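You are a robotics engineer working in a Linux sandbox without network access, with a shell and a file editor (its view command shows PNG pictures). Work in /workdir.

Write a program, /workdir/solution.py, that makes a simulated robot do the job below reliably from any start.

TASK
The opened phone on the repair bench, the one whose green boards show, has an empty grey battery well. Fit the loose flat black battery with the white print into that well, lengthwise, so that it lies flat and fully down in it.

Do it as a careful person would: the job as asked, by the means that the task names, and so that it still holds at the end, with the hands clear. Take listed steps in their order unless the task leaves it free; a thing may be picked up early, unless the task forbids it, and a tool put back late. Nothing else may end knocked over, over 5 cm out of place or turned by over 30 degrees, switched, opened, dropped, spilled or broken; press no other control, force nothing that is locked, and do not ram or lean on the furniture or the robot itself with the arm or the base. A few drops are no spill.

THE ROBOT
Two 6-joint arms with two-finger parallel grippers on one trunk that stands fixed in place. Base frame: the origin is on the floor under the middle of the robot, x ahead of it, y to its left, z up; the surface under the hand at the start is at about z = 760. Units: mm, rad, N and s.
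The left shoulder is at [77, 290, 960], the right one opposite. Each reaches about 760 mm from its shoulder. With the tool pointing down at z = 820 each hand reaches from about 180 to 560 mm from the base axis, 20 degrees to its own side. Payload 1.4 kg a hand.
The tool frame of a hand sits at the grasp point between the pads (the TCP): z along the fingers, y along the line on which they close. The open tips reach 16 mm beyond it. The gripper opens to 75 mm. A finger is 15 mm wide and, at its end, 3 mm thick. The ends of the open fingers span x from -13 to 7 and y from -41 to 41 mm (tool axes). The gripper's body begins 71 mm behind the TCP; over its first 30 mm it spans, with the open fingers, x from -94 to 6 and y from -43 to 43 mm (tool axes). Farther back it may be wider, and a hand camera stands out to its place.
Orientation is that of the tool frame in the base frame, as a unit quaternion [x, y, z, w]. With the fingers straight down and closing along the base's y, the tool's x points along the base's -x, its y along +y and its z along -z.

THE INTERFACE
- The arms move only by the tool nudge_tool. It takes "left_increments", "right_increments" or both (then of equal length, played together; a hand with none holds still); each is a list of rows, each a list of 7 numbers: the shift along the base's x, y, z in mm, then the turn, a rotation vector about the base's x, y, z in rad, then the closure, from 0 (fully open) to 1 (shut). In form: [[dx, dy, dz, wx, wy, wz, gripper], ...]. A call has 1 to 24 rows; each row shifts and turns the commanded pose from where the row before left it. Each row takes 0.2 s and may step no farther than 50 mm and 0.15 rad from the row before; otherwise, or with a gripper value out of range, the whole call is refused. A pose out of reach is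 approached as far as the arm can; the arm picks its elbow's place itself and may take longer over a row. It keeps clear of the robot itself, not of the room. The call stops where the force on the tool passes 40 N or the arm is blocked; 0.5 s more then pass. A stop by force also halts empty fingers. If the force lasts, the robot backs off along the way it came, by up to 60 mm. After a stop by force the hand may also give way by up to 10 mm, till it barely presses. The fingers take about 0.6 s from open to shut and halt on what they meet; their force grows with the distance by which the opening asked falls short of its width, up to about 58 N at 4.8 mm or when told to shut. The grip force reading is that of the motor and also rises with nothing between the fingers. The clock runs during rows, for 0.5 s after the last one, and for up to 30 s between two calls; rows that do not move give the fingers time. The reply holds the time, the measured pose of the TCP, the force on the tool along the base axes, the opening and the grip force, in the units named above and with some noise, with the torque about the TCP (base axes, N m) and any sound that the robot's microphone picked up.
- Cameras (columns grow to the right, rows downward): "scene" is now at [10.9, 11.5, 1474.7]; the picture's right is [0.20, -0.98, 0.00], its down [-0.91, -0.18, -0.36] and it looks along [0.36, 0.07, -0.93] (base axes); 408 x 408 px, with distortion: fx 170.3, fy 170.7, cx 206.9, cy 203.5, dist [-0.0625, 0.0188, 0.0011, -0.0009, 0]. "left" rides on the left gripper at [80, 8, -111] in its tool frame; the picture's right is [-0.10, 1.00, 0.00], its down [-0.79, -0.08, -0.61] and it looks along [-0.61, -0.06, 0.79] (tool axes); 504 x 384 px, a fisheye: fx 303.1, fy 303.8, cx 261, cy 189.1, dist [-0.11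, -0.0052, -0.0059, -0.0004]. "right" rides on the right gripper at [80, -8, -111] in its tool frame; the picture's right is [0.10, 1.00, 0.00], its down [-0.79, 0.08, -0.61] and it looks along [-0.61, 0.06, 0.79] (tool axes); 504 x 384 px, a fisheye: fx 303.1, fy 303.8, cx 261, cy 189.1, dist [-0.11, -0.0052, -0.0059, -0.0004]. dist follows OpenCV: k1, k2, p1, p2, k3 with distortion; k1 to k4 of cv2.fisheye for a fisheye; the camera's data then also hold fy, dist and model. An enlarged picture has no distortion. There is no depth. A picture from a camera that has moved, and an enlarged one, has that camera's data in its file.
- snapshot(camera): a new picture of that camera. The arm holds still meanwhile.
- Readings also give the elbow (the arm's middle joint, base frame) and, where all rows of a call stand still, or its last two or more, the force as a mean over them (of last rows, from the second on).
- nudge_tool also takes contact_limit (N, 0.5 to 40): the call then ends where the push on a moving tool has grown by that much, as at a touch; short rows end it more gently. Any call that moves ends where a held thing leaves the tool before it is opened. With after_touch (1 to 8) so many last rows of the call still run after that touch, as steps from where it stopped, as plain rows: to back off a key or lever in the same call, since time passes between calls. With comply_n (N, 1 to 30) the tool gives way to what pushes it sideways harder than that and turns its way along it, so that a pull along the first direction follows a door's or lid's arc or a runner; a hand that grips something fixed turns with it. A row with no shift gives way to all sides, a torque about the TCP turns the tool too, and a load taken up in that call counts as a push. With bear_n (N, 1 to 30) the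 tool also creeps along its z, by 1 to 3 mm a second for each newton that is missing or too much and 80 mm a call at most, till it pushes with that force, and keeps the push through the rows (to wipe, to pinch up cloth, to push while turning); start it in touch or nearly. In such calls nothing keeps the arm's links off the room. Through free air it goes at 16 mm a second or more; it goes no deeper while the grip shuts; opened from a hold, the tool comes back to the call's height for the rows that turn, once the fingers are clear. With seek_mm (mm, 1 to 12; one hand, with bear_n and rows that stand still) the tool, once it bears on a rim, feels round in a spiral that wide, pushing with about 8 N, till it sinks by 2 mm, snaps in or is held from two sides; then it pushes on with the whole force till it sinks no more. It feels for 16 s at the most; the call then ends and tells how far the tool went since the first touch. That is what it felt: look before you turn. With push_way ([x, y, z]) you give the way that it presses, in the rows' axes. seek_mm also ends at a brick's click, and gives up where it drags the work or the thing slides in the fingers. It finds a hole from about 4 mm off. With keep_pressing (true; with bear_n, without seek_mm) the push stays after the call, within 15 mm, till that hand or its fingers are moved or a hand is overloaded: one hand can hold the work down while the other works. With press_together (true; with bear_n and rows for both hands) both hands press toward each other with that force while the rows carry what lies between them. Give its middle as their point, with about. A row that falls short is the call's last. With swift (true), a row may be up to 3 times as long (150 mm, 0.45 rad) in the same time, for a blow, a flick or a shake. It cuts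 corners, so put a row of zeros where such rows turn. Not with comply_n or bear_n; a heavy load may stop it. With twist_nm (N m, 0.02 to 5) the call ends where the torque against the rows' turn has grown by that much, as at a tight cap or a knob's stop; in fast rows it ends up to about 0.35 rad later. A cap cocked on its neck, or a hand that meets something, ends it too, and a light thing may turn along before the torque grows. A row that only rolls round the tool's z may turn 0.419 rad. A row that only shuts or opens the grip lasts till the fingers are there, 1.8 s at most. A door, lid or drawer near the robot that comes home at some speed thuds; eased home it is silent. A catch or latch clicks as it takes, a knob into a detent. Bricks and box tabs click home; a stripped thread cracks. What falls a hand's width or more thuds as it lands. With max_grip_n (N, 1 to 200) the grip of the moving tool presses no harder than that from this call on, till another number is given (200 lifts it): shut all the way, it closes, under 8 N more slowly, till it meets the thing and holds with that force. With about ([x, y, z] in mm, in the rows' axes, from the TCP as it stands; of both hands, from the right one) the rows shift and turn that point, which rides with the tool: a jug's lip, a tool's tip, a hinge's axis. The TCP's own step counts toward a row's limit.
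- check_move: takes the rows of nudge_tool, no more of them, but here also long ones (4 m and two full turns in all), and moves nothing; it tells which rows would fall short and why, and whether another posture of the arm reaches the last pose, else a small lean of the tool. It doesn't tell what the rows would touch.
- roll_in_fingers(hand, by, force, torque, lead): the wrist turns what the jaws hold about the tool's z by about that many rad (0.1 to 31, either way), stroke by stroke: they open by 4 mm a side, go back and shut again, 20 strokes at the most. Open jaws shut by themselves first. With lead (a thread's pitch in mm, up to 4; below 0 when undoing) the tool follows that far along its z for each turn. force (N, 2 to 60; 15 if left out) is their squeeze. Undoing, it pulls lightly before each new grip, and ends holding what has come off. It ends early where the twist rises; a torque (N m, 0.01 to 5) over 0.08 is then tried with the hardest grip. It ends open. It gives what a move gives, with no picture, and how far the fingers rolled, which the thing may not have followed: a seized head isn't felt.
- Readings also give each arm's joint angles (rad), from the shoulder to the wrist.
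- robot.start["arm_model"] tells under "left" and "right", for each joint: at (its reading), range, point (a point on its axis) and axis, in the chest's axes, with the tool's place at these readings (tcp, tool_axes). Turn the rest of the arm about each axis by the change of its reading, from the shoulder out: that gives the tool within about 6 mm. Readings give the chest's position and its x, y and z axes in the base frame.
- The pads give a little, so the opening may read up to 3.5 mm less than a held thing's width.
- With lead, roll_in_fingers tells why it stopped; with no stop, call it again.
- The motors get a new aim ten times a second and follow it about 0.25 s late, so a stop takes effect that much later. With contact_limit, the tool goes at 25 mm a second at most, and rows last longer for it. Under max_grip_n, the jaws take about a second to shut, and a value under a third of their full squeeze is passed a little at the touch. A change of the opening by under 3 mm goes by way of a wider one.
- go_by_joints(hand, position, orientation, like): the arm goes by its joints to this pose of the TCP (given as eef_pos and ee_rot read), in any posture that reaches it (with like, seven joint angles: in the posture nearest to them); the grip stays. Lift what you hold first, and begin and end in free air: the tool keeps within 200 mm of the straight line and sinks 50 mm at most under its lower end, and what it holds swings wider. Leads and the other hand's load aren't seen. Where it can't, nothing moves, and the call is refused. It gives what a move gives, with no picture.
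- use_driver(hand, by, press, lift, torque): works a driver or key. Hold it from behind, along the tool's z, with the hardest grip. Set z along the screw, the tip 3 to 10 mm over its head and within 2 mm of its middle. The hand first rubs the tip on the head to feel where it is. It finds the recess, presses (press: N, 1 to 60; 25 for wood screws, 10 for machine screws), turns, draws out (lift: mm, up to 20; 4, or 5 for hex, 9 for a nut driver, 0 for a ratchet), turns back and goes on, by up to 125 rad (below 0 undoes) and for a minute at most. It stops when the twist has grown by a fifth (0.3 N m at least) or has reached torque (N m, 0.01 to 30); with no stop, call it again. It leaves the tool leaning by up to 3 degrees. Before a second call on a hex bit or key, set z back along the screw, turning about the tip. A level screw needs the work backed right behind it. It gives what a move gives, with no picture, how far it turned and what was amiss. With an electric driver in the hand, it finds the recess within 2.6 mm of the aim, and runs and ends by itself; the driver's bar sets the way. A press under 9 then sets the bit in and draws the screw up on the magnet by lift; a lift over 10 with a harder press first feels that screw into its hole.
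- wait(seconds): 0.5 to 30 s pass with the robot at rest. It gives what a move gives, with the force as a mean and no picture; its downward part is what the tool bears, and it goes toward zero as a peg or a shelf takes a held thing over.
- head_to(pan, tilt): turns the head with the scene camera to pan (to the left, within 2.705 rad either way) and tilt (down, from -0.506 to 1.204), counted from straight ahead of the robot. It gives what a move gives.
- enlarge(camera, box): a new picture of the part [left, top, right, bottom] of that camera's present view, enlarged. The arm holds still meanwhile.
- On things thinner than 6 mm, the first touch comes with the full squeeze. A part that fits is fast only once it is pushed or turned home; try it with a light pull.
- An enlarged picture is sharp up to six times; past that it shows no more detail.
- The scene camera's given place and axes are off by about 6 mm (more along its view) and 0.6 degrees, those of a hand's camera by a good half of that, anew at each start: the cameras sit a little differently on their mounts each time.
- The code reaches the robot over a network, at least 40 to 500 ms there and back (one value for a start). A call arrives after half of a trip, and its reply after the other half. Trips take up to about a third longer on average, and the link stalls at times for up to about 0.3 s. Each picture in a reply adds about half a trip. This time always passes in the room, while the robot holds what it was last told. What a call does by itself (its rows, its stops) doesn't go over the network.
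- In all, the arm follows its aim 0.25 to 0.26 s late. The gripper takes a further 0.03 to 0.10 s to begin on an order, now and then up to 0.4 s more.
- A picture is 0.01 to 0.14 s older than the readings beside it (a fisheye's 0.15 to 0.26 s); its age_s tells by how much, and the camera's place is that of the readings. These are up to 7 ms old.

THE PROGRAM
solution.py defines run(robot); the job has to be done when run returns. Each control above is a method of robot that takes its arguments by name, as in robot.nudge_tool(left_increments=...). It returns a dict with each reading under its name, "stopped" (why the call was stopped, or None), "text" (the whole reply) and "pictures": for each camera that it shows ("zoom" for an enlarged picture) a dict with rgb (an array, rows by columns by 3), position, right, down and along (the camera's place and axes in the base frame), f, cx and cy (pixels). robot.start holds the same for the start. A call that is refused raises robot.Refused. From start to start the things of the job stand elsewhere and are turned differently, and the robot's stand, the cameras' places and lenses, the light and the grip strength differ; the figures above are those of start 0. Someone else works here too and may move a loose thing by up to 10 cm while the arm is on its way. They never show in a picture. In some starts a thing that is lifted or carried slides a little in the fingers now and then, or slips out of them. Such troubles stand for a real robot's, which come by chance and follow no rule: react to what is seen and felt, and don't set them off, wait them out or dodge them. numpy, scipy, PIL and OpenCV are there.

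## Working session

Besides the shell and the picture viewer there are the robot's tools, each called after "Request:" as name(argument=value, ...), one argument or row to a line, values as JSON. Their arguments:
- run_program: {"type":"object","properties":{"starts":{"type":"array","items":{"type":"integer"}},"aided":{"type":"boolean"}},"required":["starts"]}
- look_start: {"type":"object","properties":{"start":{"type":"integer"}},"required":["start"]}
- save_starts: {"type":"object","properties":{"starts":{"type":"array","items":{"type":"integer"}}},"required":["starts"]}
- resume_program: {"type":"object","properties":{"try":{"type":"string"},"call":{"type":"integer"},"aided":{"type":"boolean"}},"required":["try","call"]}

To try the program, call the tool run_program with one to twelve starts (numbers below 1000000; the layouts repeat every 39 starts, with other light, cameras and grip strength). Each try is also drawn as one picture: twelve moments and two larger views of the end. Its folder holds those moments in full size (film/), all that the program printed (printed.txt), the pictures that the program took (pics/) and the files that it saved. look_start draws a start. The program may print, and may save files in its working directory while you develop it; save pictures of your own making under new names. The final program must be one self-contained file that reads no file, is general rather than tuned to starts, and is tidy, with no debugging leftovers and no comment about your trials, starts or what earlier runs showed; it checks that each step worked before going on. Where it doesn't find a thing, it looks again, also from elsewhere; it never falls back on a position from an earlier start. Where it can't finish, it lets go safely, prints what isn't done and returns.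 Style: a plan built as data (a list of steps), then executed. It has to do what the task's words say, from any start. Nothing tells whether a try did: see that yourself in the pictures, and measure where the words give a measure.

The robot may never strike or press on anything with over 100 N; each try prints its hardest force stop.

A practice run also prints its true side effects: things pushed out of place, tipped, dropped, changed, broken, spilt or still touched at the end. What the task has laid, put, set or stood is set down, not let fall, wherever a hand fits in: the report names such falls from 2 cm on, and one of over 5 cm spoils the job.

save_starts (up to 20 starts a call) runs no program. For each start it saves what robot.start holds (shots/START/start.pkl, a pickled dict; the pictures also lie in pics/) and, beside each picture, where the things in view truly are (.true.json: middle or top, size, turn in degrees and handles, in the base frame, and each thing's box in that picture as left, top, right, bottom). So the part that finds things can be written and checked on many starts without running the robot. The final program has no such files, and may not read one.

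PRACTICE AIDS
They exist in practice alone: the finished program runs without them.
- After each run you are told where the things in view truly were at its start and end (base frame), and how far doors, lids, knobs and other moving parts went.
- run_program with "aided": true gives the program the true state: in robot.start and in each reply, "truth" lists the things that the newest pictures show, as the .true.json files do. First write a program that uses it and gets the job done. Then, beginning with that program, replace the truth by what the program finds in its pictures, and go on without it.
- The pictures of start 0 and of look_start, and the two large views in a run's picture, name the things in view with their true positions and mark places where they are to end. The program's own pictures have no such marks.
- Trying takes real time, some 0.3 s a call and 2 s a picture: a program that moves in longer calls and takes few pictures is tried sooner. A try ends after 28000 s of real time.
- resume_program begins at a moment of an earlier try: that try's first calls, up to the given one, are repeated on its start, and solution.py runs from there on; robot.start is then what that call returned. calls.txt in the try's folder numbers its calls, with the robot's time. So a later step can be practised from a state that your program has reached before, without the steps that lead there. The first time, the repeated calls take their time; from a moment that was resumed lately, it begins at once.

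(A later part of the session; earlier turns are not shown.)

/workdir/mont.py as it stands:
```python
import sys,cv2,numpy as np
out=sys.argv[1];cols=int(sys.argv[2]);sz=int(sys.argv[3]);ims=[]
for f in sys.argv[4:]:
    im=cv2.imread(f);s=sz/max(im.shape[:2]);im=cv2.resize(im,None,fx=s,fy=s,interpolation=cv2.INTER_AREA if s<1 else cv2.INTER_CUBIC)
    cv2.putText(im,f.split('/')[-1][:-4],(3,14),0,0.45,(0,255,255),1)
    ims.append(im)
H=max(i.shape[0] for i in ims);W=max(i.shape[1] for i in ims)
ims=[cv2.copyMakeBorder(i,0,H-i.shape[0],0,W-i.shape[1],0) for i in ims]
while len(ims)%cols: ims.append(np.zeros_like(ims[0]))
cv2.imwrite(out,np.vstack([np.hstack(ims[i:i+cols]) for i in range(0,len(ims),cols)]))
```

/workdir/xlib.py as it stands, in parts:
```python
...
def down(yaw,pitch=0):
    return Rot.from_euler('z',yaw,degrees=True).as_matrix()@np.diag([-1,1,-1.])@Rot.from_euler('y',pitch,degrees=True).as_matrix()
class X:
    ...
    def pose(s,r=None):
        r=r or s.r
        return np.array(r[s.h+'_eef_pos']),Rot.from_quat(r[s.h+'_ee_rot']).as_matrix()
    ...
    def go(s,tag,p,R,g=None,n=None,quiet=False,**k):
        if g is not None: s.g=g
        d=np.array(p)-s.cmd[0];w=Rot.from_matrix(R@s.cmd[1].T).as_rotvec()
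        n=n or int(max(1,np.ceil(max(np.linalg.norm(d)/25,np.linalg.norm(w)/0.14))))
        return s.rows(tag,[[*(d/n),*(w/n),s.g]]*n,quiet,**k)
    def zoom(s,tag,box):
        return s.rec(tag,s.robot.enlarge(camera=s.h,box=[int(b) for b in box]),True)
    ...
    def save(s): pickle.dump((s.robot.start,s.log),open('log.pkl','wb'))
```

Request:
run_program(
  starts=[0],
  aided=true,
)

```text
start 0: the program ran to its end; ended at 16 s after 17 calls; force stops 0; side effects: none; picture: runs/004_start0/film.png
truly, at the start (base frame, mm): fitted battery middle [402.0, -56.0, 762.0], turned -167.0 degrees; phone battery well top [338.0, 101.0, 762.0], turned 135.0 degrees; opened phone middle [346.0, 92.0, 763.0], turned 135.0 degrees; steel parts dish middle [445.0, 198.0, 768.0], turned 135.0 degrees; flux tin lid middle [308.0, 350.0, 776.0], turned 135.0 degrees; flux tin middle [308.0, 350.0, 768.0], turned 135.0 degrees; straight tweezers leg middle [501.0, 243.0, 764.0], turned to -0.0 degrees (shut 0.0, open 2.0); straight tweezers middle [494.0, 252.0, 761.0], turned 133.0 degrees; inner cover middle [559.0, -219.0, 761.0], turned 135.0 degrees; nylon spudger middle [394.0, 351.0, 762.0], turned 137.0 degrees; yellow screen cloth middle [547.0, 105.0, 761.0]; SIM card tray middle [474.0, 331.0, 764.0], turned 136.0 degrees; SIM card tray middle [496.0, 342.0, 764.0], turned 138.0 degrees; opening pick middle [414.0, 399.0, 763.0], turned -175.0 degrees; cracked screen glass middle [636.0, -35.0, 769.0], turned -134.0 degrees; cracked phone middle [636.0, -35.0, 764.0], turned -134.0 degrees
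truly, at the end (base frame, mm): fitted battery middle [402.0, -56.0, 762.0], turned -167.0 degrees; phone battery well top [338.0, 101.0, 762.0], turned 135.0 degrees; opened phone middle [346.0, 92.0, 763.0], turned 135.0 degrees; steel parts dish middle [445.0, 198.0, 768.0], turned 135.0 degrees; yellow screen cloth middle [547.0, 105.0, 761.0]; straight tweezers leg middle [501.0, 243.0, 764.0], turned to -0.0 degrees (shut 0.0, open 2.0); straight tweezers middle [494.0, 252.0, 761.0], turned 133.0 degrees; flux tin lid middle [308.0, 350.0, 776.0], turned 135.0 degrees; flux tin middle [308.0, 350.0, 768.0], turned 135.0 degrees; nylon spudger middle [394.0, 351.0, 762.0], turned 137.0 degrees; SIM card tray middle [474.0, 331.0, 764.0], turned 136.0 degrees; glass dish middle [212.0, 481.0, 775.0], turned 135.0 degrees; SIM card tray middle [496.0, 342.0, 764.0], turned 138.0 degrees; speaker module middle [359.0, 450.0, 765.0], turned 125.0 degrees; opening pick middle [414.0, 399.0, 763.0], turned -175.0 degrees; suction cup middle [315.0, 523.0, 781.0], turned 165.0 degrees
truly, parts that move: straight tweezers leg turns from 0 (shut) to 2 (open) degrees: -0 at the start, -0 to -0 on the way, -0 at the end
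b t 4.6 pos [400.1 -54.2 789. ] err [-1.9  1.8  4. ] [ 0.14 -0.21 -0.26] F [-7.7, -4.5, 1.7] w 74.9 0.1 None
close t 7.3 pos [396.7 -56.7 796.3] err [-5.3 -0.7 -8.7] [-0.59  1.09  0.1 ] F [-0.1, 0.1, -2.2] w 0.1 44.6 None
up t 8.7 pos [398.3 -56.7 841.5] err [-3.7 -0.7 -8.5] [-0.43  0.76  0.1 ] F [0.0, 1.4, -3.7] w 74.7 0.0 None
w t 10.9 pos [338.4  99.  803.8] err [ 0.4 -2.   3.8] [ 0.27 -0.24  0.08] F [-5.5, -7.2, 1.3] w 74.7 0.0 None
w2 t 14.9 pos [338.3  97.5 793.3] err [ 0.3 -3.5 -6.7] [-1.    0.66 -0.63] F [2.2, 1.8, -0.9] w 74.7 0.1 None
```

```bash
cd /workdir; ls runs/004_start0/pics/*zoom.png; python3 mont.py v/a.png 3 504 $(ls runs/004_start0/pics/*zoom.png | sed -n '1p;2p;3p;4p;6p;7p;8p;9p;10p')
```

```text
runs/004_start0/pics/003_zoom.png
runs/004_start0/pics/004_zoom.png
runs/004_start0/pics/006_zoom.png
runs/004_start0/pics/008_zoom.png
runs/004_start0/pics/012_zoom.png
runs/004_start0/pics/013_zoom.png
runs/004_start0/pics/014_zoom.png
runs/004_start0/pics/017_zoom.png
runs/004_start0/pics/018_zoom.png
runs/004_start0/pics/019_zoom.png
```

View /workdir/v/a.png

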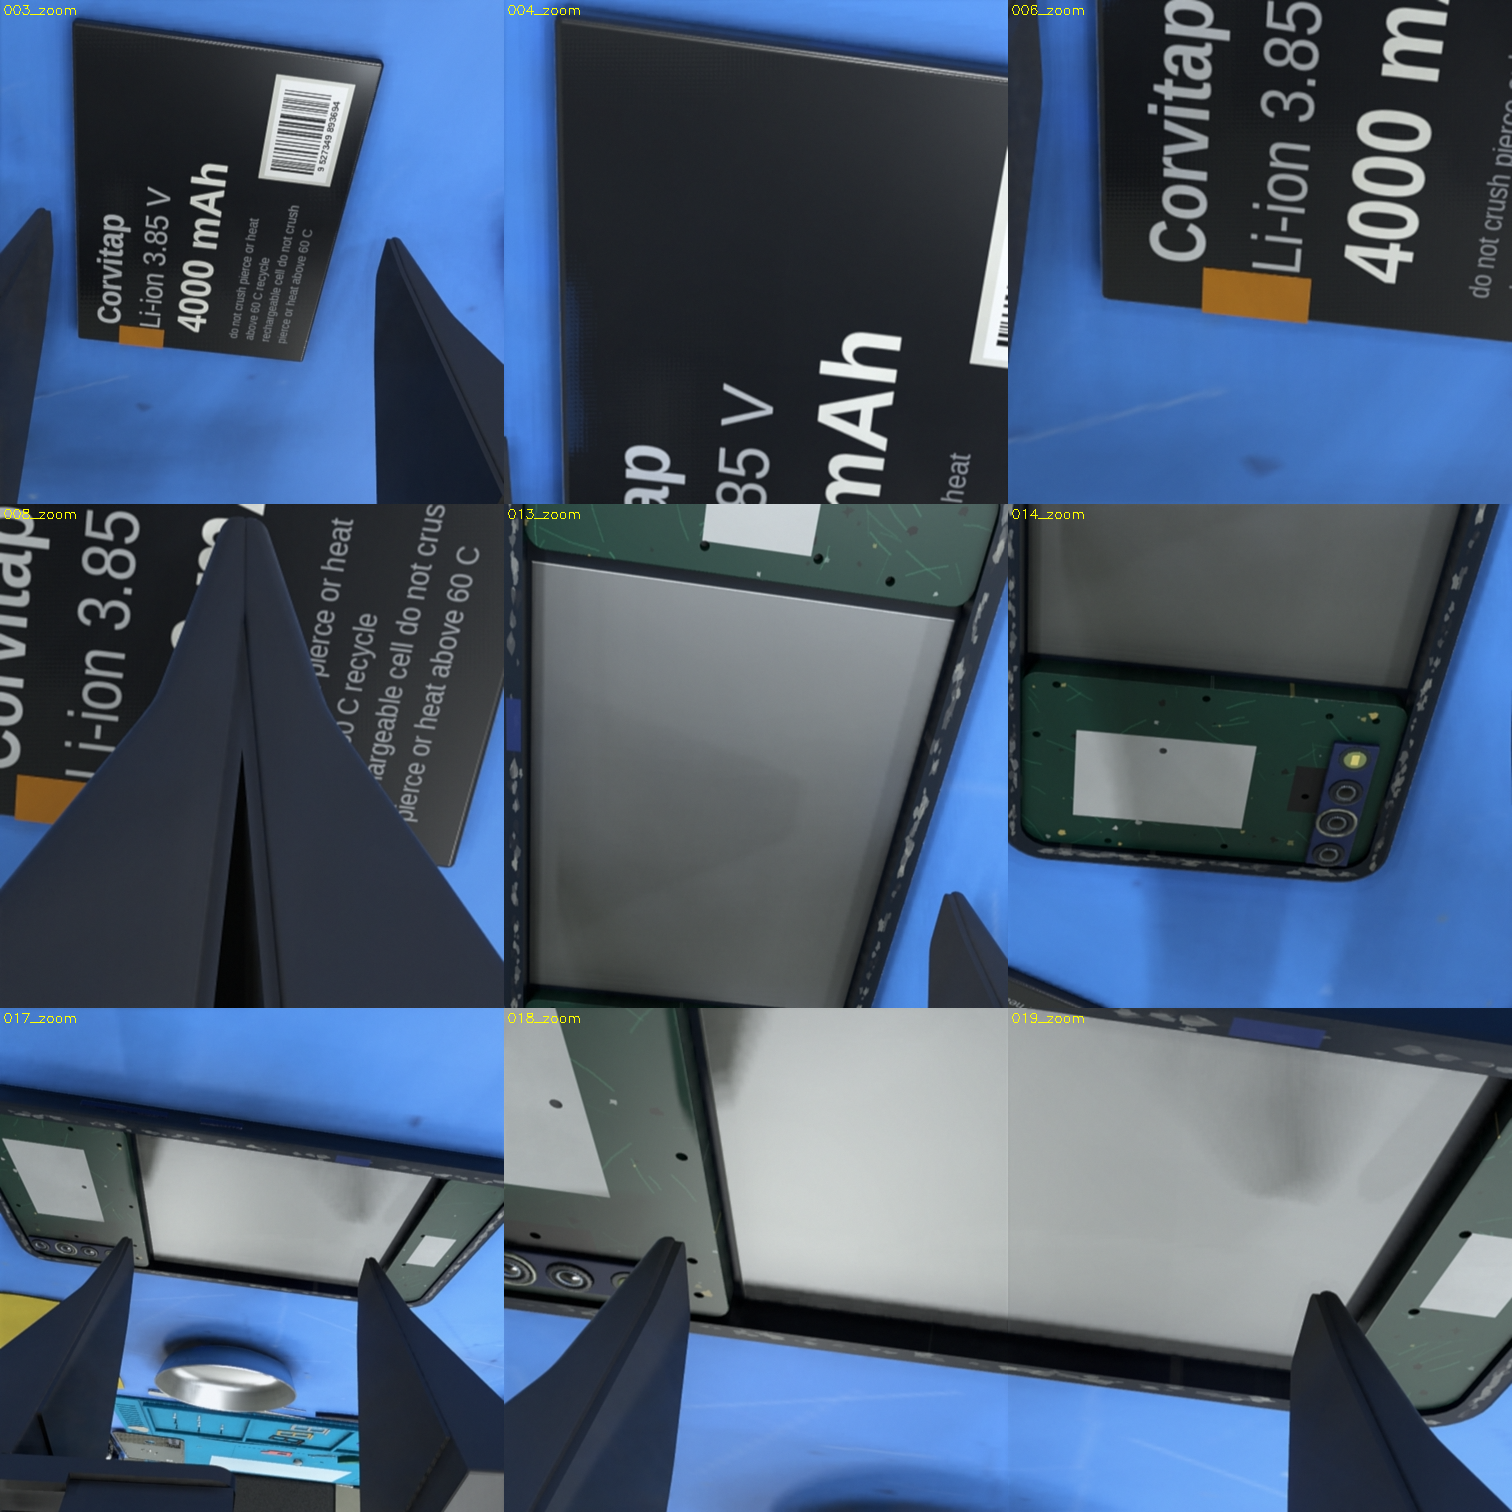

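```bash
cd /workdir; cat > geo.py <<'E'
import numpy as np,cv2,json
from scipy.spatial.transform import Rotation as Rot
np.set_printoptions(precision=2,suppress=True,linewidth=200)
def load(f):
    p=json.load(open(f+'.json'));p={k:(np.array(v) if isinstance(v,list) else v) for k,v in p.items()}
    p['rgb']=cv2.imread(f+'.png')[:,:,::-1].copy();return p
def K(p): return np.array([[p['f'],0,p['cx']],[0,p['f'],p['cy']],[0,0,1]])
def pnp(p,X,uv):
    ok,r,t=cv2.solvePnP(np.array(X,float),np.array(uv,float),K(p),None,flags=cv2.SOLVEPNP_IPPE)
    r,t=cv2.solvePnPRefineLM(np.array(X,float),np.array(uv,float),K(p),None,r,t)
    return Rot.from_rotvec(r.ravel()).as_matrix(),t.ravel()
def proj(p,R,t,X):
    c=np.asarray(X)@R.T+t
    return c[...,:2]/c[...,2:]*p['f']+[p['cx'],p['cy']]
def rect(p,R,t,z,s=8,L=95,W=45):
    xs=np.arange(-L*s,L*s)/s;ys=-np.arange(-W*s,W*s)/s
    X=np.stack([*np.meshgrid(xs,ys),np.full((len(ys),len(xs)),z)],-1)
    uv=proj(p,R,t,X).astype(np.float32)
    return cv2.remap(p['rgb'],uv[...,0],uv[...,1],cv2.INTER_CUBIC)
E
cat > t4.py <<'E'
from geo import *
p=load('runs/003_start0/pics/051_zoom')
uv=np.array([(1185,664),(1337,682),(1297,824),(1183,816)])-[1008,504]
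X=[(43.5,34,2),(43.5,-34,2),(-43.5,-34,2),(-43.5,34,2)]
R,t=pnp(p,X,uv);print(proj(p,R,t,X)-uv,'cam in phone',-R.T@t)
Rc=np.array([p['right'],p['down'],p['along']]).T
print(Rc@t+p['position'],Rot.from_matrix(Rc@R).as_euler('zyx',degrees=True))
p2=load('runs/004_start0/pics/012_zoom')
cv2.imwrite('v/a.png',np.hstack([cv2.resize(p2['rgb'],None,fx=2,fy=2,interpolation=cv2.INTER_CUBIC)])[:,:,::-1])
E
python3 t4.py
```

```text
[[-0.46 -0.97]
 [ 0.04  0.76]
 [-0.75 -0.42]
 [ 1.3   0.75]] cam in phone [ 93.34  20.07 156.5 ]
[338.4   96.06 755.12] [132.37   5.28  -0.11]
```

View /workdir/v/a.png

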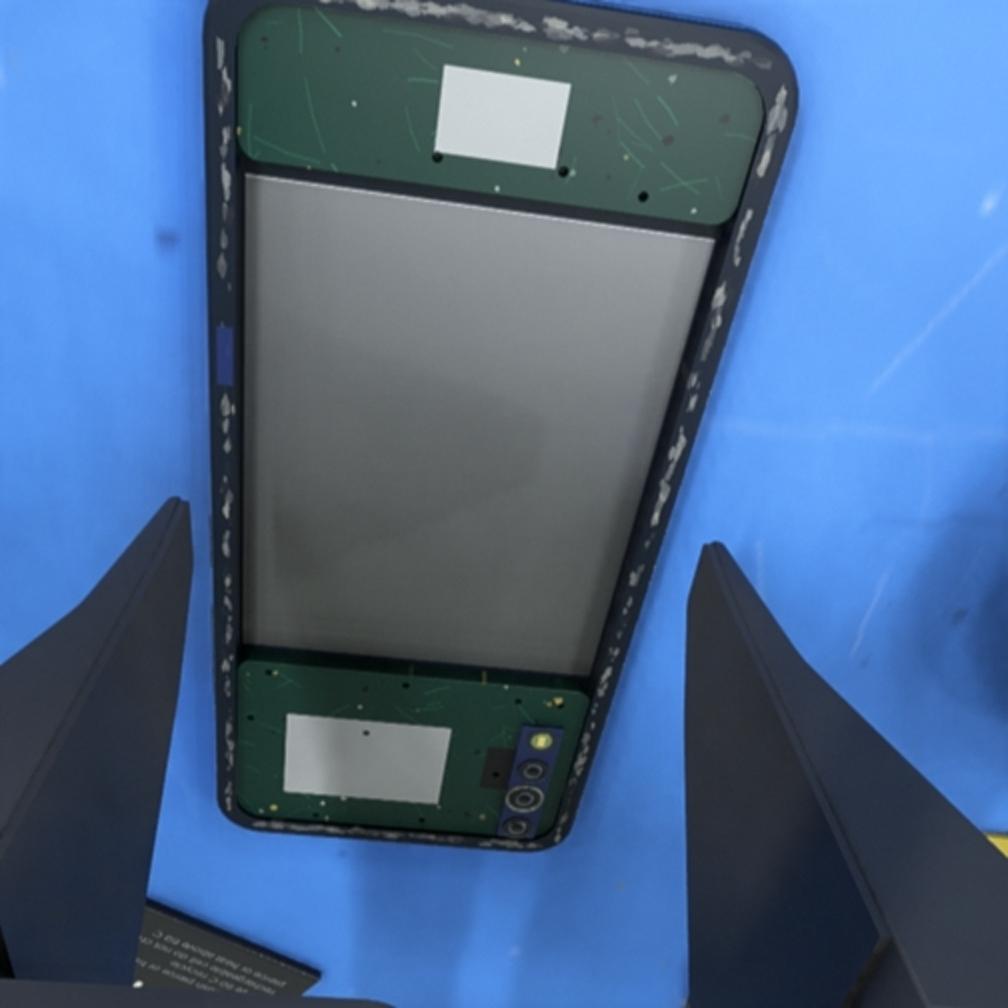

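```bash
cd /workdir; cat xlib.py > solution.py; cat >> solution.py <<'E'
def fish(p,X):
    c=(np.array(X)-p['position'])@np.array([p['right'],p['down'],p['along']]).T
    r=np.hypot(c[:,0],c[:,1]);th=np.arctan2(r,c[:,2]);k=p['dist']
    td=th*(1+k[0]*th**2+k[1]*th**4+k[2]*th**6+k[3]*th**8)
    return c[:,:2]*(td/r)[:,None]*p['f']+[p['cx'],p['cy']]
def box(x,c,yaw,L,W,m=22):
    R=Rot.from_euler('z',yaw,degrees=True).as_matrix()
    X=np.array([(a*L/2,b*W/2,0) for a in(-1,1) for b in(-1,1)])@R.T+c
    p,T=x.pose()
    cam=dict(x.robot.start['pictures']['right']);p0,T0=x.pose(x.robot.start)
    cam['position']=p+T@T0.T@(cam['position']-p0)
    for k in('right','down','along'):cam[k]=T@T0.T@cam[k]
    uv=fish(cam,X)
    return [max(0,uv[:,0].min()-m),max(0,uv[:,1].min()-m),min(503,uv[:,0].max()+m),min(383,uv[:,1].max()+m)]
def run(robot):
    x=X(robot)
    T={t['name']:t for t in robot.start['truth']}
    b=T['fitted battery'];w=T['opened phone']
    r=robot.nudge_tool(left_increments=[[-5,30,5,0,0,0,0]]*8)
    for yaw,pitch,back,z in [(13,0,0,800),(13,-30,0,810),(13,25,20,810),(100,-30,10,810)]:
        R=down(yaw,pitch)
        x.go('b',np.array([*b['centre'][:2],z])-down(yaw)[:,0]*back,R)
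        x.zoom('b',box(x,b['centre'],b['yaw'],85,63))
    x.go('up',x.cmd[0]+[0,0,40],down(45))
    for yaw,pitch,back,z in [(135,0,25,810),(135,25,50,810),(135,-25,10,810),(45,0,35,810),(45,-25,20,810),(-45,-25,10,810),(-45,0,25,810),(-45,25,50,810)]:
        R=down(yaw,pitch)
        x.go('w',np.array([*w['centre'][:2],z])-down(yaw)[:,0]*back,R)
        x.zoom('w',box(x,w['centre'],w['yaw'],158,76))
    x.save()
E
```

```text
(no output)
```

Request:
run_program(
  starts=[0],
  aided=true,
)

```text
start 0: the program ran to its end; ended at 34 s after 26 calls; force stops 0; side effects: none; picture: runs/005_start0/film.png
truly, at the start (base frame, mm): fitted battery middle [402.0, -56.0, 762.0], turned -167.0 degrees; phone battery well top [338.0, 101.0, 762.0], turned 135.0 degrees; opened phone middle [346.0, 92.0, 763.0], turned 135.0 degrees; steel parts dish middle [445.0, 198.0, 768.0], turned 135.0 degrees; flux tin lid middle [308.0, 350.0, 776.0], turned 135.0 degrees; flux tin middle [308.0, 350.0, 768.0], turned 135.0 degrees; straight tweezers leg middle [501.0, 243.0, 764.0], turned to -0.0 degrees (shut 0.0, open 2.0); straight tweezers middle [494.0, 252.0, 761.0], turned 133.0 degrees; inner cover middle [559.0, -219.0, 761.0], turned 135.0 degrees; nylon spudger middle [394.0, 351.0, 762.0], turned 137.0 degrees; yellow screen cloth middle [547.0, 105.0, 761.0]; SIM card tray middle [474.0, 331.0, 764.0], turned 136.0 degrees; SIM card tray middle [496.0, 342.0, 764.0], turned 138.0 degrees; opening pick middle [414.0, 399.0, 763.0], turned -175.0 degrees; cracked screen glass middle [636.0, -35.0, 769.0], turned -134.0 degrees; cracked phone middle [636.0, -35.0, 764.0], turned -134.0 degrees
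truly, at the end (base frame, mm): fitted battery middle [326.0, -65.0, 762.0], turned -169.0 degrees; phone battery well top [338.0, 101.0, 762.0], turned 135.0 degrees; opened phone middle [346.0, 92.0, 763.0], turned 135.0 degrees; steel parts dish middle [445.0, 198.0, 768.0], turned 135.0 degrees; yellow screen cloth middle [547.0, 105.0, 761.0]; straight tweezers leg middle [501.0, 243.0, 764.0], turned to -0.0 degrees (shut 0.0, open 2.0); straight tweezers middle [494.0, 252.0, 761.0], turned 133.0 degrees; flux tin lid middle [308.0, 350.0, 776.0], turned 135.0 degrees; flux tin middle [308.0, 350.0, 768.0], turned 135.0 degrees; cracked screen glass middle [636.0, -35.0, 769.0], turned -134.0 degrees; cracked phone middle [636.0, -35.0, 764.0], turned -134.0 degrees; glass dish middle [212.0, 481.0, 775.0], turned 135.0 degrees; speaker module middle [359.0, 450.0, 765.0], turned 125.0 degrees; SIM card tray middle [474.0, 331.0, 764.0], turned 136.0 degrees; nylon spudger middle [394.0, 351.0, 762.0], turned 137.0 degrees; opening pick middle [414.0, 399.0, 763.0], turned -175.0 degrees
truly, parts that move: straight tweezers leg turns from 0 (shut) to 2 (open) degrees: -0 at the start, -0 to -0 on the way, -0 at the end
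b t 4.5 pos [398.8 -53.8 803.5] err [-3.2  2.2  3.5] [0.34 0.04 0.1 ] F [-8.1, -5.1, 0.6] w 74.9 0.0 None
b t 6.3 pos [401.6 -56.5 805.6] err [-0.4 -0.5 -4.4] [-0.24  0.7   0.04] F [4.8, 3.5, -1.3] w 74.9 0.0 None
b t 8.4 pos [415.5 -52.1 812.8] err [-5.99 -0.6   2.8 ] [  2.8  -11.85  -0.07] F [-8.1, -4.2, 1.0] w 74.9 0.1 None
b t 11.9 pos [394.1 -47.6 805.2] err [-6.16 -1.45 -4.8 ] [11.24  2.93  0.06] F [1.4, 1.1, -0.5] w 74.9 0.0 None
up t 14.6 pos [395.6 -48.9 851.6] err [-4.66 -2.75  1.6 ] [ 8.87 -8.51  0.08] F [-1.2, -1.1, -0.4] w 74.9 0.1 None
w t 17.8 pos [324.9 106.6 813.6] err [-3.42 -3.08  3.6 ] [ 8.63  8.23 -0.29] F [-5.8, -8.3, -0.3] w 74.9 0.1 None
w t 19.8 pos [307.2 126.8 812. ] err [-3.44 -0.56  2.  ] [ 9.05  8.82 -0.05] F [2.6, 8.0, -1.4] w 74.9 0.2 None
w t 22.1 pos [332.3  96.  803.3] err [-6.63 -3.07 -6.7 ] [ 7.37  8.81 -0.22] F [1.1, 1.9, -0.9] w 74.9 0.0 None
w t 25.5 pos [367.8 114.6 814.3] err [-2.95 -2.15  4.3 ] [ 9.33 -8.43  0.19] F [-6.9, -11.0, -0.5] w 74.9 0.1 None
w t 27.2 pos [355.9 103.8 803.8] err [-4.24 -2.34 -6.2 ] [ 8.   -7.74 -0.08] F [4.0, 4.6, -1.7] w 74.9 0.0 None
w t 30.5 pos [348.7  83.1 814.9] err [-4.37 -1.83  4.9 ] [-8.28 -9.16  0.34] F [-4.0, -10.8, 0.4] w 74.9 0.0 None
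w t 32.4 pos [357.7  70.8 803.6] err [-5.98 -3.52 -6.4 ] [-9.08 -8.42 -0.19] F [5.8, 8.4, -1.4] w 74.9 0.0 None
w t 34.1 pos [377.   55.1 815.7] err [-4.36 -1.54  5.7 ] [-8.44 -9.04 -0.33] F [-2.8, 0.0, 0.4] w 74.9 0.0 None
```

```bash
cd /workdir; python3 mont.py v/a.png 4 378 runs/005_start0/pics/*zoom.png; python3 -c "
import pickle
s,l=pickle.load(open('runs/005_start0/log.pkl','rb'))
print(l[4][1]['text'][:700])
for t,r in l:
    print(t,[ (x['centre'],x['yaw']) for x in r.get('truth',[]) if x['name']=='fitted battery'],end='; ')
"; head -12 runs/005_start0/calls.txt | cut -c1-200
```

```text
time_s: 8.4
left_eef_pos: [268.2, 365.1, 1031.5]
left_ee_rot: [0.0, 1.0, -0.001, -0.003]
left_wrist_force: [0.1, 0.5, -1.5]
left_ft_torque: [0.06, -0.03, 0.02]
left_width: 74.9
left_grip_force: 0.0
left_joint angles: [-0.253, -0.023, 0.0, 1.644, 1.525, 1.571, -0.253]
left_elbow: [74.4, 300.5, 1224.2]
right_eef_pos: [415.5, -52.1, 812.8]
right_ee_rot: [-0.112, 0.987, -0.012, -0.111]
right_wrist_force: [-8.1, -4.2, 1.0]
right_ft_torque: [-0.05, -0.07, -0.02]
right_width: 74.9
right_grip_force: 0.1
right_joint angles: [0.55, 1.264, 0.0, 0.557, 1.534, 1.499, 0.318]
right_elbow: [290.0, -157.3, 1040.1]
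right hand out of reach, approached as far as the arm can: row 6 (row 6: joint 4 at its end (1 
b [([352.0, -62.0, 762.0], -169.0)]; b [([340.0, -63.0, 762.0], -169.0)]; b [([326.0, -65.0, 762.0], -169.0)]; b [([326.0, -65.0, 762.0], -169.0)]; b [([326.0, -65.0, 762.0], -169.0)]; b [([326.0, -65.0, 762.0], -169.0)]; b [([326.0, -65.0, 762.0], -169.0)]; b [([326.0, -65.0, 762.0], -169.0)]; up [([326.0, -65.0, 762.0], -169.0)]; w [([326.0, -65.0, 762.0], -169.0)]; w [([326.0, -65.0, 762.0], -169.0)]; w [([326.0, -65.0, 762.0], -169.0)]; w [([326.0, -65.0, 762.0], -169.0)]; w [([326.0, -65.0, 762.0], -169.0)]; w [([326.0, -65.0, 762.0], -169.0)]; w [([326.0, -65.0, 762.0], -169.0)]; w [([326.0, -65.0, 762.0], -169.0)]; w [([326.0, -65.0, 762.0], -169.0)]; w [([326.0, -65.0, 762.0], -169.0)]; w [([326.0, -65.0, 762.0], -169.0)]; w [([326.0, -65.0, 762.0], -169.0)]; w [([326.0, -65.0, 762.0], -169.0)]; w [([326.0, -65.0, 762.0], -169.0)]; w [([326.0, -65.0, 762.0], -169.0)]; w [([326.0, -65.0, 762.0], -169.0)]; 1 2.2 s nudge_tool
2 4.5 s nudge_tool
3 4.7 s enlarge
4 6.3 s nudge_tool
5 6.5 s enlarge
6 8.4 s nudge_tool
7 8.6 s enlarge
8 11.9 s nudge_tool
9 12.1 s enlarge
10 14.6 s nudge_tool
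11 17.8 s nudge_tool
12 17.9 s enlarge
```

View /workdir/v/a.png

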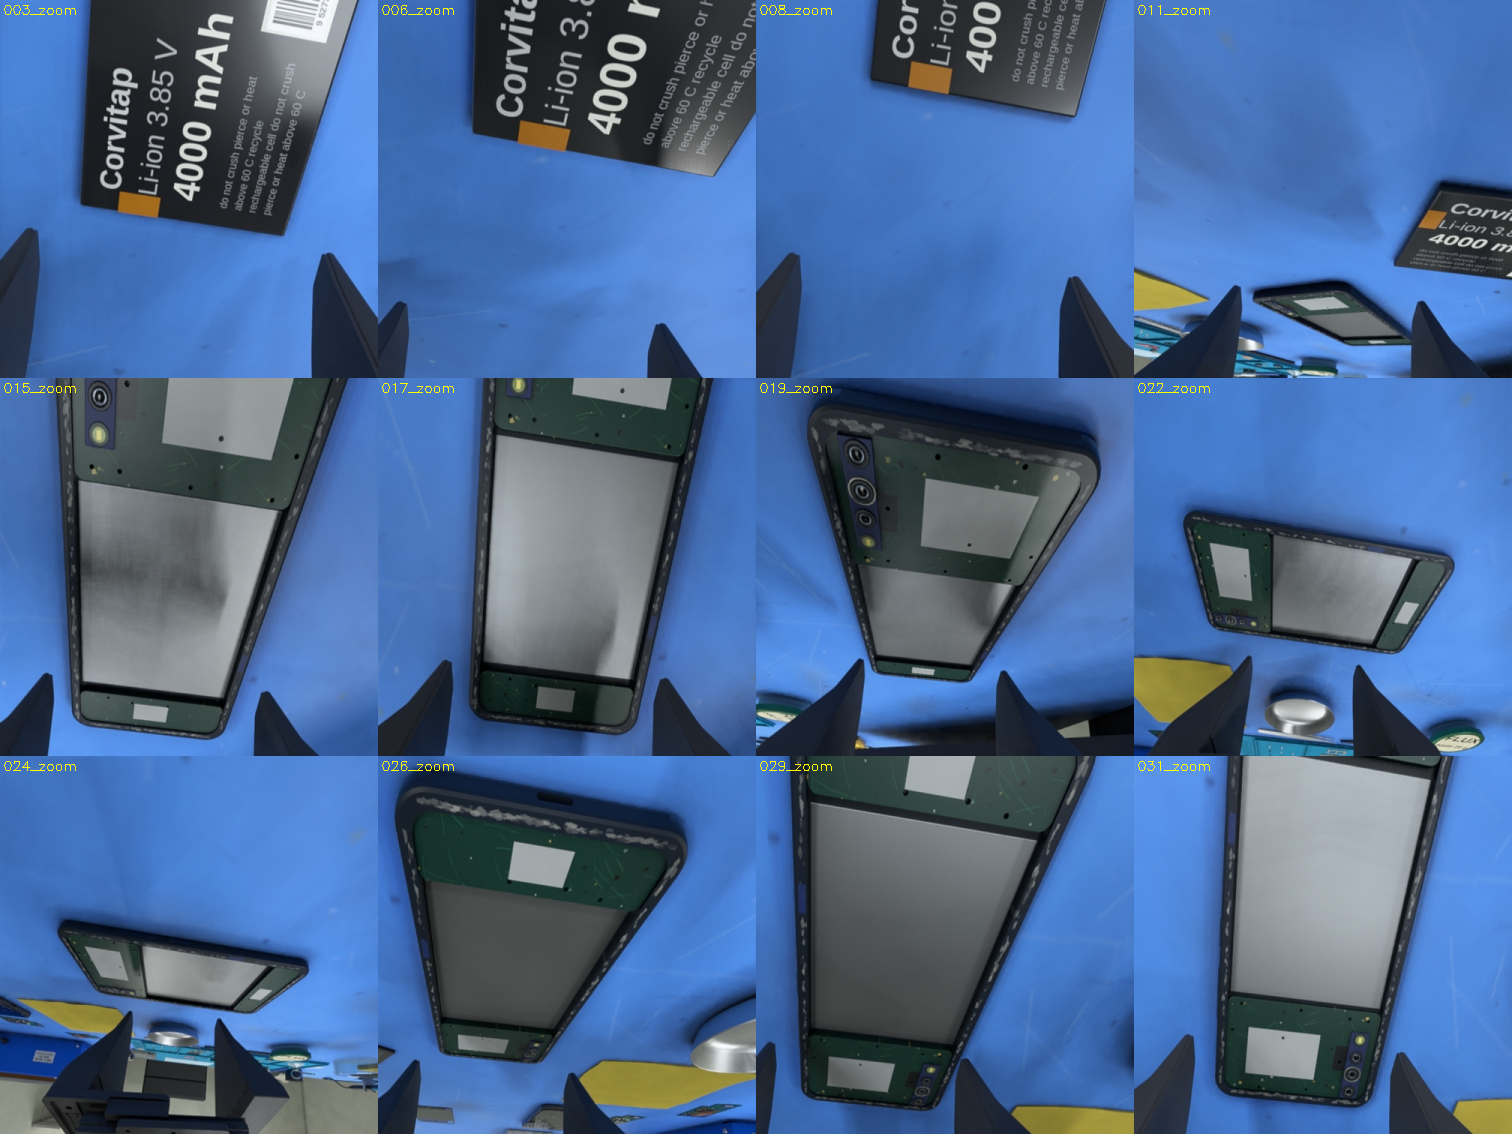

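```bash
cd /workdir; cat > t5.py <<'E'
from geo import *
from scipy.optimize import least_squares
from scipy.ndimage import map_coordinates,gaussian_filter1d
p=load('runs/004_start0/pics/012_zoom')
uv=np.array([(246,173),(715,239),(589,676),(243,644)])/2
X=[(43.5,34,2),(43.5,-34,2),(-43.5,-34,2),(-43.5,34,2)]
R,t=pnp(p,X,uv)
def back(p,R,t,uv,z):
    d=np.c_[(np.array(uv)-[p['cx'],p['cy']])/p['f'],np.ones(len(uv))]@R;o=-R.T@t
    return o+d*((z-o[2])/d[:,2])[:,None]
S=back(p,R,t,np.array([(444,65),(571,84),(556,170),(434,153)])/2,5.5)
B=back(p,R,t,np.array([(286,714),(450,728),(439,804),(283,792)])/2,5.5)
print(S,B)
def m(a,off,s): return (np.array(a,float)-off+.5)/s-.5
# order: (+x,+y),(+x,-y),(-x,-y),(-x,+y)
V=[('runs/004_start0/pics/012_zoom',m([(444,65),(571,84),(556,170),(434,153),(286,714),(450,728),(439,804),(283,792)],0,2)),
('runs/003_start0/pics/051_zoom',m([(1248,628),(1290,632),(1286,662),(1246,657),(1199,841),(1253,844),(1250,869),(1198,866)],(1008,504),1)),
('runs/005_start0/pics/026_zoom',m([(513,842),(575,851),(566,888),(508,880),(459,1034),(508,1037),(504,1054),(459,1051)],(378,756),.75)),
('runs/005_start0/pics/019_zoom',m([(934,675),(912,673),(912,667),(935,669),(1010,558),(921,545),(925,479),(1039,494)],(756,378),.75)),
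('runs/005_start0/pics/022_zoom',m([(1419,603),(1411,624),(1395,622),(1402,601),(1249,547),(1252,601),(1220,597),(1209,542)],(1134,378),.75)),
]
views=[]
for f,uv in V:
    q=load(f);R,t=pnp(q,np.r_[S,B],uv);print(f,np.abs(proj(q,R,t,np.r_[S,B])-uv).max(),-R.T@t);views.append([q,R,t])
def rel(q0,R0,t0,q):
    A=lambda q:np.array([q['right'],q['down'],q['along']]).T
    Rw=A(q0)@R0;tw=A(q0)@t0+q0['position']
    return A(q).T@Rw,A(q).T@(tw-q['position'])
for f,i in [('runs/003_start0/pics/048_zoom',1),('runs/003_start0/pics/045_zoom',1),('runs/005_start0/pics/029_zoom',2),('runs/005_start0/pics/031_zoom',2),('runs/005_start0/pics/015_zoom',3),('runs/005_start0/pics/017_zoom',3),('runs/004_start0/pics/017_zoom',4)]:
    q=load(f);views.append([q,*rel(*views[i],q)])
import pickle;pickle.dump((views,S,B),open('v/views.pkl','wb'))
ims=[]
for q,R,t in views:
    ims.append(rect(q,R,t,5.5,s=2.5))
cv2.imwrite('v/a.png',np.vstack([np.hstack(ims[i:i+3]) for i in range(0,12,3)])[:,:,::-1])
E
python3 t5.py
```

```text
[[61.15  8.31  5.5 ]
 [61.18 -8.36  5.5 ]
 [50.56 -8.49  5.5 ]
 [50.51  8.31  5.5 ]] [[-58.    25.18   5.5 ]
 [-57.86  -8.13   5.5 ]
 [-81.43  -8.8    5.5 ]
 [-81.65  25.17   5.5 ]]
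runs/004_start0/pics/012_zoom 0.012894322165095673 [ 89.28  12.14 154.27]
runs/003_start0/pics/051_zoom 1.3771018897807892 [ 93.45  15.24 153.51]
runs/005_start0/pics/026_zoom 26.459848708499464 [ 41.4   -1.03 242.9 ]
runs/005_start0/pics/019_zoom 49.011798136025845 [-109.52  -78.82  203.66]
runs/005_start0/pics/022_zoom 3.4794852699112653 [-15.48  56.96 157.08]
```

View /workdir/v/a.png

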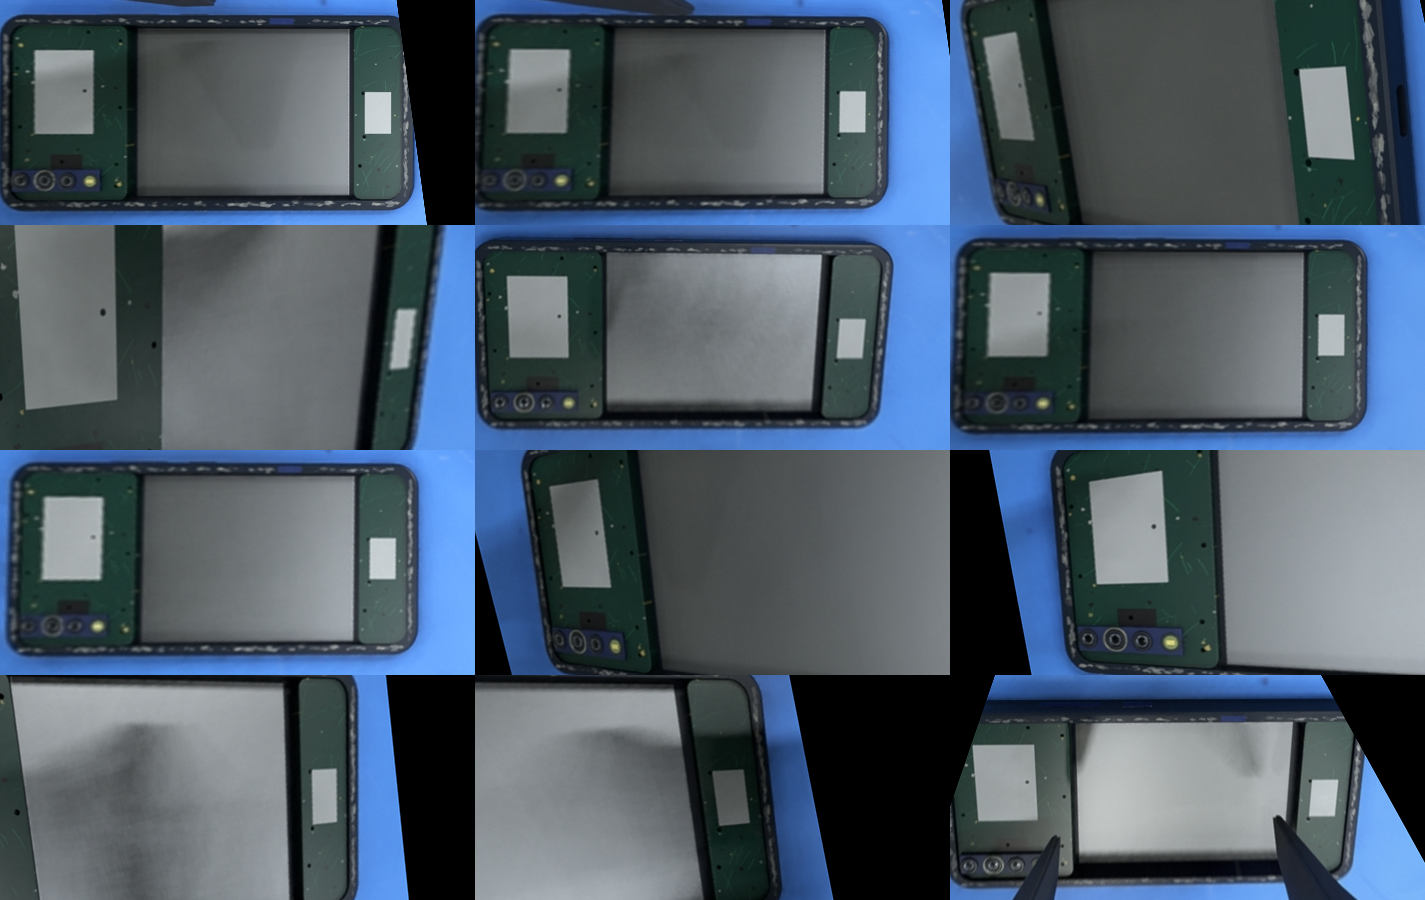

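```bash
cd /workdir; python3 - <<'E'
s=open('t5.py').read()
s=s.replace("q=load(f);R,t=pnp(q,np.r_[S,B],uv);","q=load(f);R,t=pnp2(q,np.r_[S,B],uv);")
s=s.replace("views=[]","""views=[]
def pnp2(q,X,uv):
    A=np.array([q['right'],q['down'],q['along']]);R=A@Rot.from_euler('z',135,degrees=True).as_matrix();t=A@(np.array([337.5,100.7,760])-q['position'])
    r=least_squares(lambda v:(proj(q,Rot.from_rotvec(v[:3]).as_matrix()@R,t+v[3:],X)-uv).ravel(),np.zeros(6),x_scale=[.01]*3+[1]*3).x
    return Rot.from_rotvec(r[:3]).as_matrix()@R,t+r[3:]
""")
open('t5.py','w').write(s)
E
python3 t5.py
cat > t6.py <<'E'
from geo import *
import pickle
from scipy.optimize import least_squares
from scipy.ndimage import map_coordinates,gaussian_filter1d
views,S,B=pickle.load(open('v/views.pkl','rb'))
P=dict(sx0=50.5,sx1=61.2,sy0=-8.4,sy1=8.4,sz=5.5,bx0=-81.5,bx1=-58,by0=-8.4,by1=25.2,bz=5.5,px0=-43.5,px1=43.5,py=34,pz=2.,ry=34,rz=7.,gx1=44.5,gx0=-44.5,gz=5.5)
def edges(P,o):
    E=[]  # a,b, inward normal (towards bright), name
    def rectE(x0,x1,y0,y1,z,n):
        m=1.5
        E.extend([((x0,y0+m,z),(x0,y1-m,z),(1,0),n+'x0'),((x1,y0+m,z),(x1,y1-m,z),(-1,0),n+'x1'),((x0+m,y0,z),(x1-m,y0,z),(0,1),n+'y0'),((x0+m,y1,z),(x1-m,y1,z),(0,-1),n+'y1')])
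    rectE(P['sx0'],P['sx1'],P['sy0'],P['sy1'],P['sz'],'s');rectE(P['bx0'],P['bx1'],P['by0'],P['by1'],P['bz'],'b')
    for s in(1,-1):
        k=(s*o[1]-34)/o[2]
        if k<-0.1: E.append(((-38,s*P['py'],P['pz']),(38,s*P['py'],P['pz']),(0,-s),'py%d'%s))
        elif k>0.1:E.append(((-38,s*P['ry'],P['rz']),(38,s*P['ry'],P['rz']),(0,-s),'ry%d'%s))
        k=(s*o[0]-44)/o[2];n='1' if s>0 else '0'
        if k<0.35: E.append(((P['px'+n],-28,P['pz']),(P['px'+n],28,P['pz']),(-s,0),'px'+n))
        if k>0.7: E.append(((P['gx'+n],-25,P['gz']),(P['gx'+n],25,P['gz']),(-s,0),'gx'+n))
        elif k<0.35: E.append(((P['gx'+n],-25,P['gz']),(P['gx'+n],25,P['gz']),(s,0),'gx'+n))
    return E
def meas(q,R,t,P,w):
    g=q['rgb'][...,1].astype(float);o=-R.T@t;M=[]
    for i,(a,b,n,name) in enumerate(edges(P,o)):
        u=np.linspace(0,1,14);X=np.array(a)+u[:,None]*(np.array(b)-a)
        uv=proj(q,R,t,X);d=uv[-1]-uv[0];d/=np.linalg.norm(d);nn=np.array([-d[1],d[0]])
        if (proj(q,R,t,X[0]+[n[0],n[1],0])-uv[0])@nn<0:nn=-nn
        ss=np.arange(-w,w+.01,.25);pts=uv[:,None]+ss[None,:,None]*nn
        prof=sum(map_coordinates(g,[pts[...,1]+k*d[1],pts[...,0]+k*d[0]],order=1,cval=np.nan) for k in(-1,0,1))/3
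        gr=gaussian_filter1d(prof,3,axis=1,order=1,mode='nearest')*4
        for j in range(len(u)):
            if np.isnan(gr[j]).any():continue
            k=gr[j].argmax()
            if 0<k<len(ss)-1 and gr[j,k]>4:
                y0,y1,y2=gr[j,k-1:k+2];e=ss[k]+.25*.5*(y0-y2)/(y0-2*y1+y2)
                M.append((i,u[j],*(uv[j]+e*nn),*nn))
    return np.array(M),o
free=[k for k in P if k not in('px0','px1','pz','sy0')]
def res(v,Ms,PP,fr,sep=False):
    Q=dict(PP);Q.update(zip(fr,v[6*len(views):]));Q['sy0']=-Q['sy1'];out=[]
    for n,((q,R,t),(M,o)) in enumerate(zip(views,Ms)):
        E=edges(Q,o);a=np.array([e[0] for e in E])[M[:,0].astype(int)];b=np.array([e[1] for e in E])[M[:,0].astype(int)]
        uv=proj(q,Rot.from_rotvec(v[6*n:6*n+3]).as_matrix()@R,t+v[6*n+3:6*n+6],a+M[:,1:2]*(b-a))
        out.append(((uv-M[:,2:4])*M[:,4:6]).sum(1))
    return out if sep else np.concatenate(out)
for it,w in enumerate([14,10,7,5,4,3,3,2.5]):
    Ms=[meas(*v,P,w) for v in views];fr=free if it>2 else []
    r=least_squares(res,np.r_[np.zeros(6*len(views)),[P[k] for k in fr]],args=(Ms,P,fr),loss='cauchy',f_scale=w/6,x_scale=np.r_[[.01,.01,.01,1,1,1]*len(views),np.ones(len(fr))],max_nfev=25)
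    rr=res(r.x,Ms,P,fr,True)
    P.update(zip(fr,r.x[6*len(views):]));P['sy0']=-P['sy1']
    for n,v in enumerate(views):
        v[1]=Rot.from_rotvec(r.x[6*n:6*n+3]).as_matrix()@v[1];v[2]=v[2]+r.x[6*n+3:6*n+6]
    print(w,np.array([np.median(abs(x)) for x in rr]))
print({k:round(float(v),2) for k,v in P.items()})
for (q,R,t),(M,o),x in zip(views,Ms,rr):
    A=np.array([q['right'],q['down'],q['along']]).T
    print(o,'world',A@t+q['position'],Rot.from_matrix(A@R).as_euler('zyx',degrees=True),{e[3]:round(float(np.median(x[M[:,0]==i])),1) for i,e in enumerate(edges(P,o)) if e[3][0] in 'prg' and (M[:,0]==i).any()})
pickle.dump((views,P),open('v/views2.pkl','wb'))
E
python3 t6.py
```

```text
[[61.15  8.31  5.5 ]
 [61.18 -8.36  5.5 ]
 [50.56 -8.49  5.5 ]
 [50.51  8.31  5.5 ]] [[-58.    25.18   5.5 ]
 [-57.86  -8.13   5.5 ]
 [-81.43  -8.8    5.5 ]
 [-81.65  25.17   5.5 ]]
runs/004_start0/pics/012_zoom 0.015392930224948032 [ 89.27  12.17 154.27]
runs/003_start0/pics/051_zoom 1.3793774938815773 [ 93.45  15.27 153.5 ]
runs/005_start0/pics/026_zoom 3.4172292829184983 [121.13  16.45  88.62]
runs/005_start0/pics/019_zoom 1.9922098136147497 [-136.41   -7.52   89.31]
runs/005_start0/pics/022_zoom 3.478511338633666 [-15.48  56.97 157.08]
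14 [0.22 0.14 0.22 0.3  0.35 0.22 0.27 0.36 0.64 0.37 1.07 0.83]
10 [0.25 0.13 0.22 0.35 0.25 0.11 0.12 0.31 0.37 0.27 0.88 0.38]
7 [0.24 0.12 0.25 0.34 0.17 0.11 0.09 0.28 0.41 0.2  0.56 0.29]
5 [0.06 0.05 0.07 0.07 0.06 0.07 0.08 0.09 0.32 0.12 0.1  0.08]
4 [0.05 0.05 0.06 0.06 0.05 0.07 0.07 0.07 0.33 0.09 0.09 0.06]
3 [0.05 0.05 0.06 0.06 0.04 0.07 0.07 0.07 0.28 0.08 0.09 0.06]
3 [0.05 0.05 0.06 0.06 0.04 0.07 0.07 0.07 0.28 0.08 0.08 0.06]
2.5 [0.05 0.05 0.06 0.06 0.04 0.07 0.07 0.07 0.24 0.08 0.08 0.06]
{'sx0': 50.82, 'sx1': 61.5, 'sy0': -8.48, 'sy1': 8.48, 'sz': 5.63, 'bx0': -81.59, 'bx1': -58.2, 'by0': -8.61, 'by1': 25.2, 'bz': 5.45, 'px0': -43.5, 'px1': 43.5, 'py': 34.58, 'pz': 2.0, 'ry': 35.31, 'rz': 6.77, 'gx1': 46.37, 'gx0': -44.92, 'gz': 5.35}
[ 87.89  12.63 157.38] world [338.47  95.86 755.35] [132.84   1.71   0.79] {'py1': 0.0, 'px1': 0.2, 'gx1': 0.0, 'py-1': 0.0, 'px0': 0.1, 'gx0': 0.1}
[ 89.75  10.3  160.55] world [338.94  95.34 754.55] [132.76   1.75   0.86] {'py1': 0.0, 'px1': 0.3, 'gx1': 0.1, 'py-1': 0.0, 'px0': 0.2, 'gx0': 0.1}
[121.92  14.9   92.11] world [341.75  92.44 759.63] [133.06   0.92   1.36] {'py1': 0.1, 'gx1': -0.1, 'py-1': 0.0, 'px0': 0.1, 'gx0': 0.0}
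[-136.87   -6.45   88.82] world [328.19 105.23 761.53] [133.1    2.51   0.4 ] {'py1': 0.0, 'px1': 0.1, 'gx1': 0.1, 'py-1': -0.0, 'gx0': -0.0}
[-21.87  75.43 149.59] world [336.58 106.04 756.63] [133.09   1.79   1.24] {'ry1': -0.0, 'px1': -0.1, 'gx1': -0.0, 'py-1': -0.0, 'px0': 0.0, 'gx0': 0.2}
[ 89.42  10.7  191.75] world [337.46  96.03 753.46] [132.83   1.68   0.83] {'py1': -0.0, 'px1': 0.2, 'gx1': 0.0, 'py-1': 0.0, 'px0': 0.1, 'gx0': 0.2}
[ 88.62  11.7  241.34] world [336.72  96.04 751.08] [132.84   1.64   0.72] {'px1': 0.1, 'gx1': 0.0, 'py-1': 0.0, 'px0': 0.1, 'gx0': 0.2}
[ 78.02  17.12 135.22] world [341.72  94.97 757.6 ] [132.64   1.31   1.15] {'py1': 0.0, 'px1': -0.1, 'gx1': -0.1, 'py-1': 0.0, 'px0': 0.1, 'gx0': 0.1}
[ 33.79   9.79 177.31] world [346.06  89.47 761.46] [134.26   5.31   6.2 ] {'py1': -0.0, 'py-1': -0.0, 'px0': -0.4, 'gx0': -0.3}
[-91.54  -6.62 155.04] world [327.62 103.9  754.92] [132.97   2.3    0.76] {'py1': 0.0, 'px1': -0.2, 'gx1': -0.2, 'py-1': -0.2, 'px0': -0.2, 'gx0': -0.8}
[-18.65  -8.28 185.55] world [325.82 102.82 752.51] [132.85   1.68   0.52] {'py1': 0.0, 'py-1': -0.0}
[ -9.84 127.95 104.03] world [340.66 107.15 758.49] [133.48   2.12   1.61] {'ry1': 0.0, 'px1': -0.4, 'gx1': -0.1, 'py-1': -0.0, 'px0': -0.1, 'gx0': -0.1}
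```

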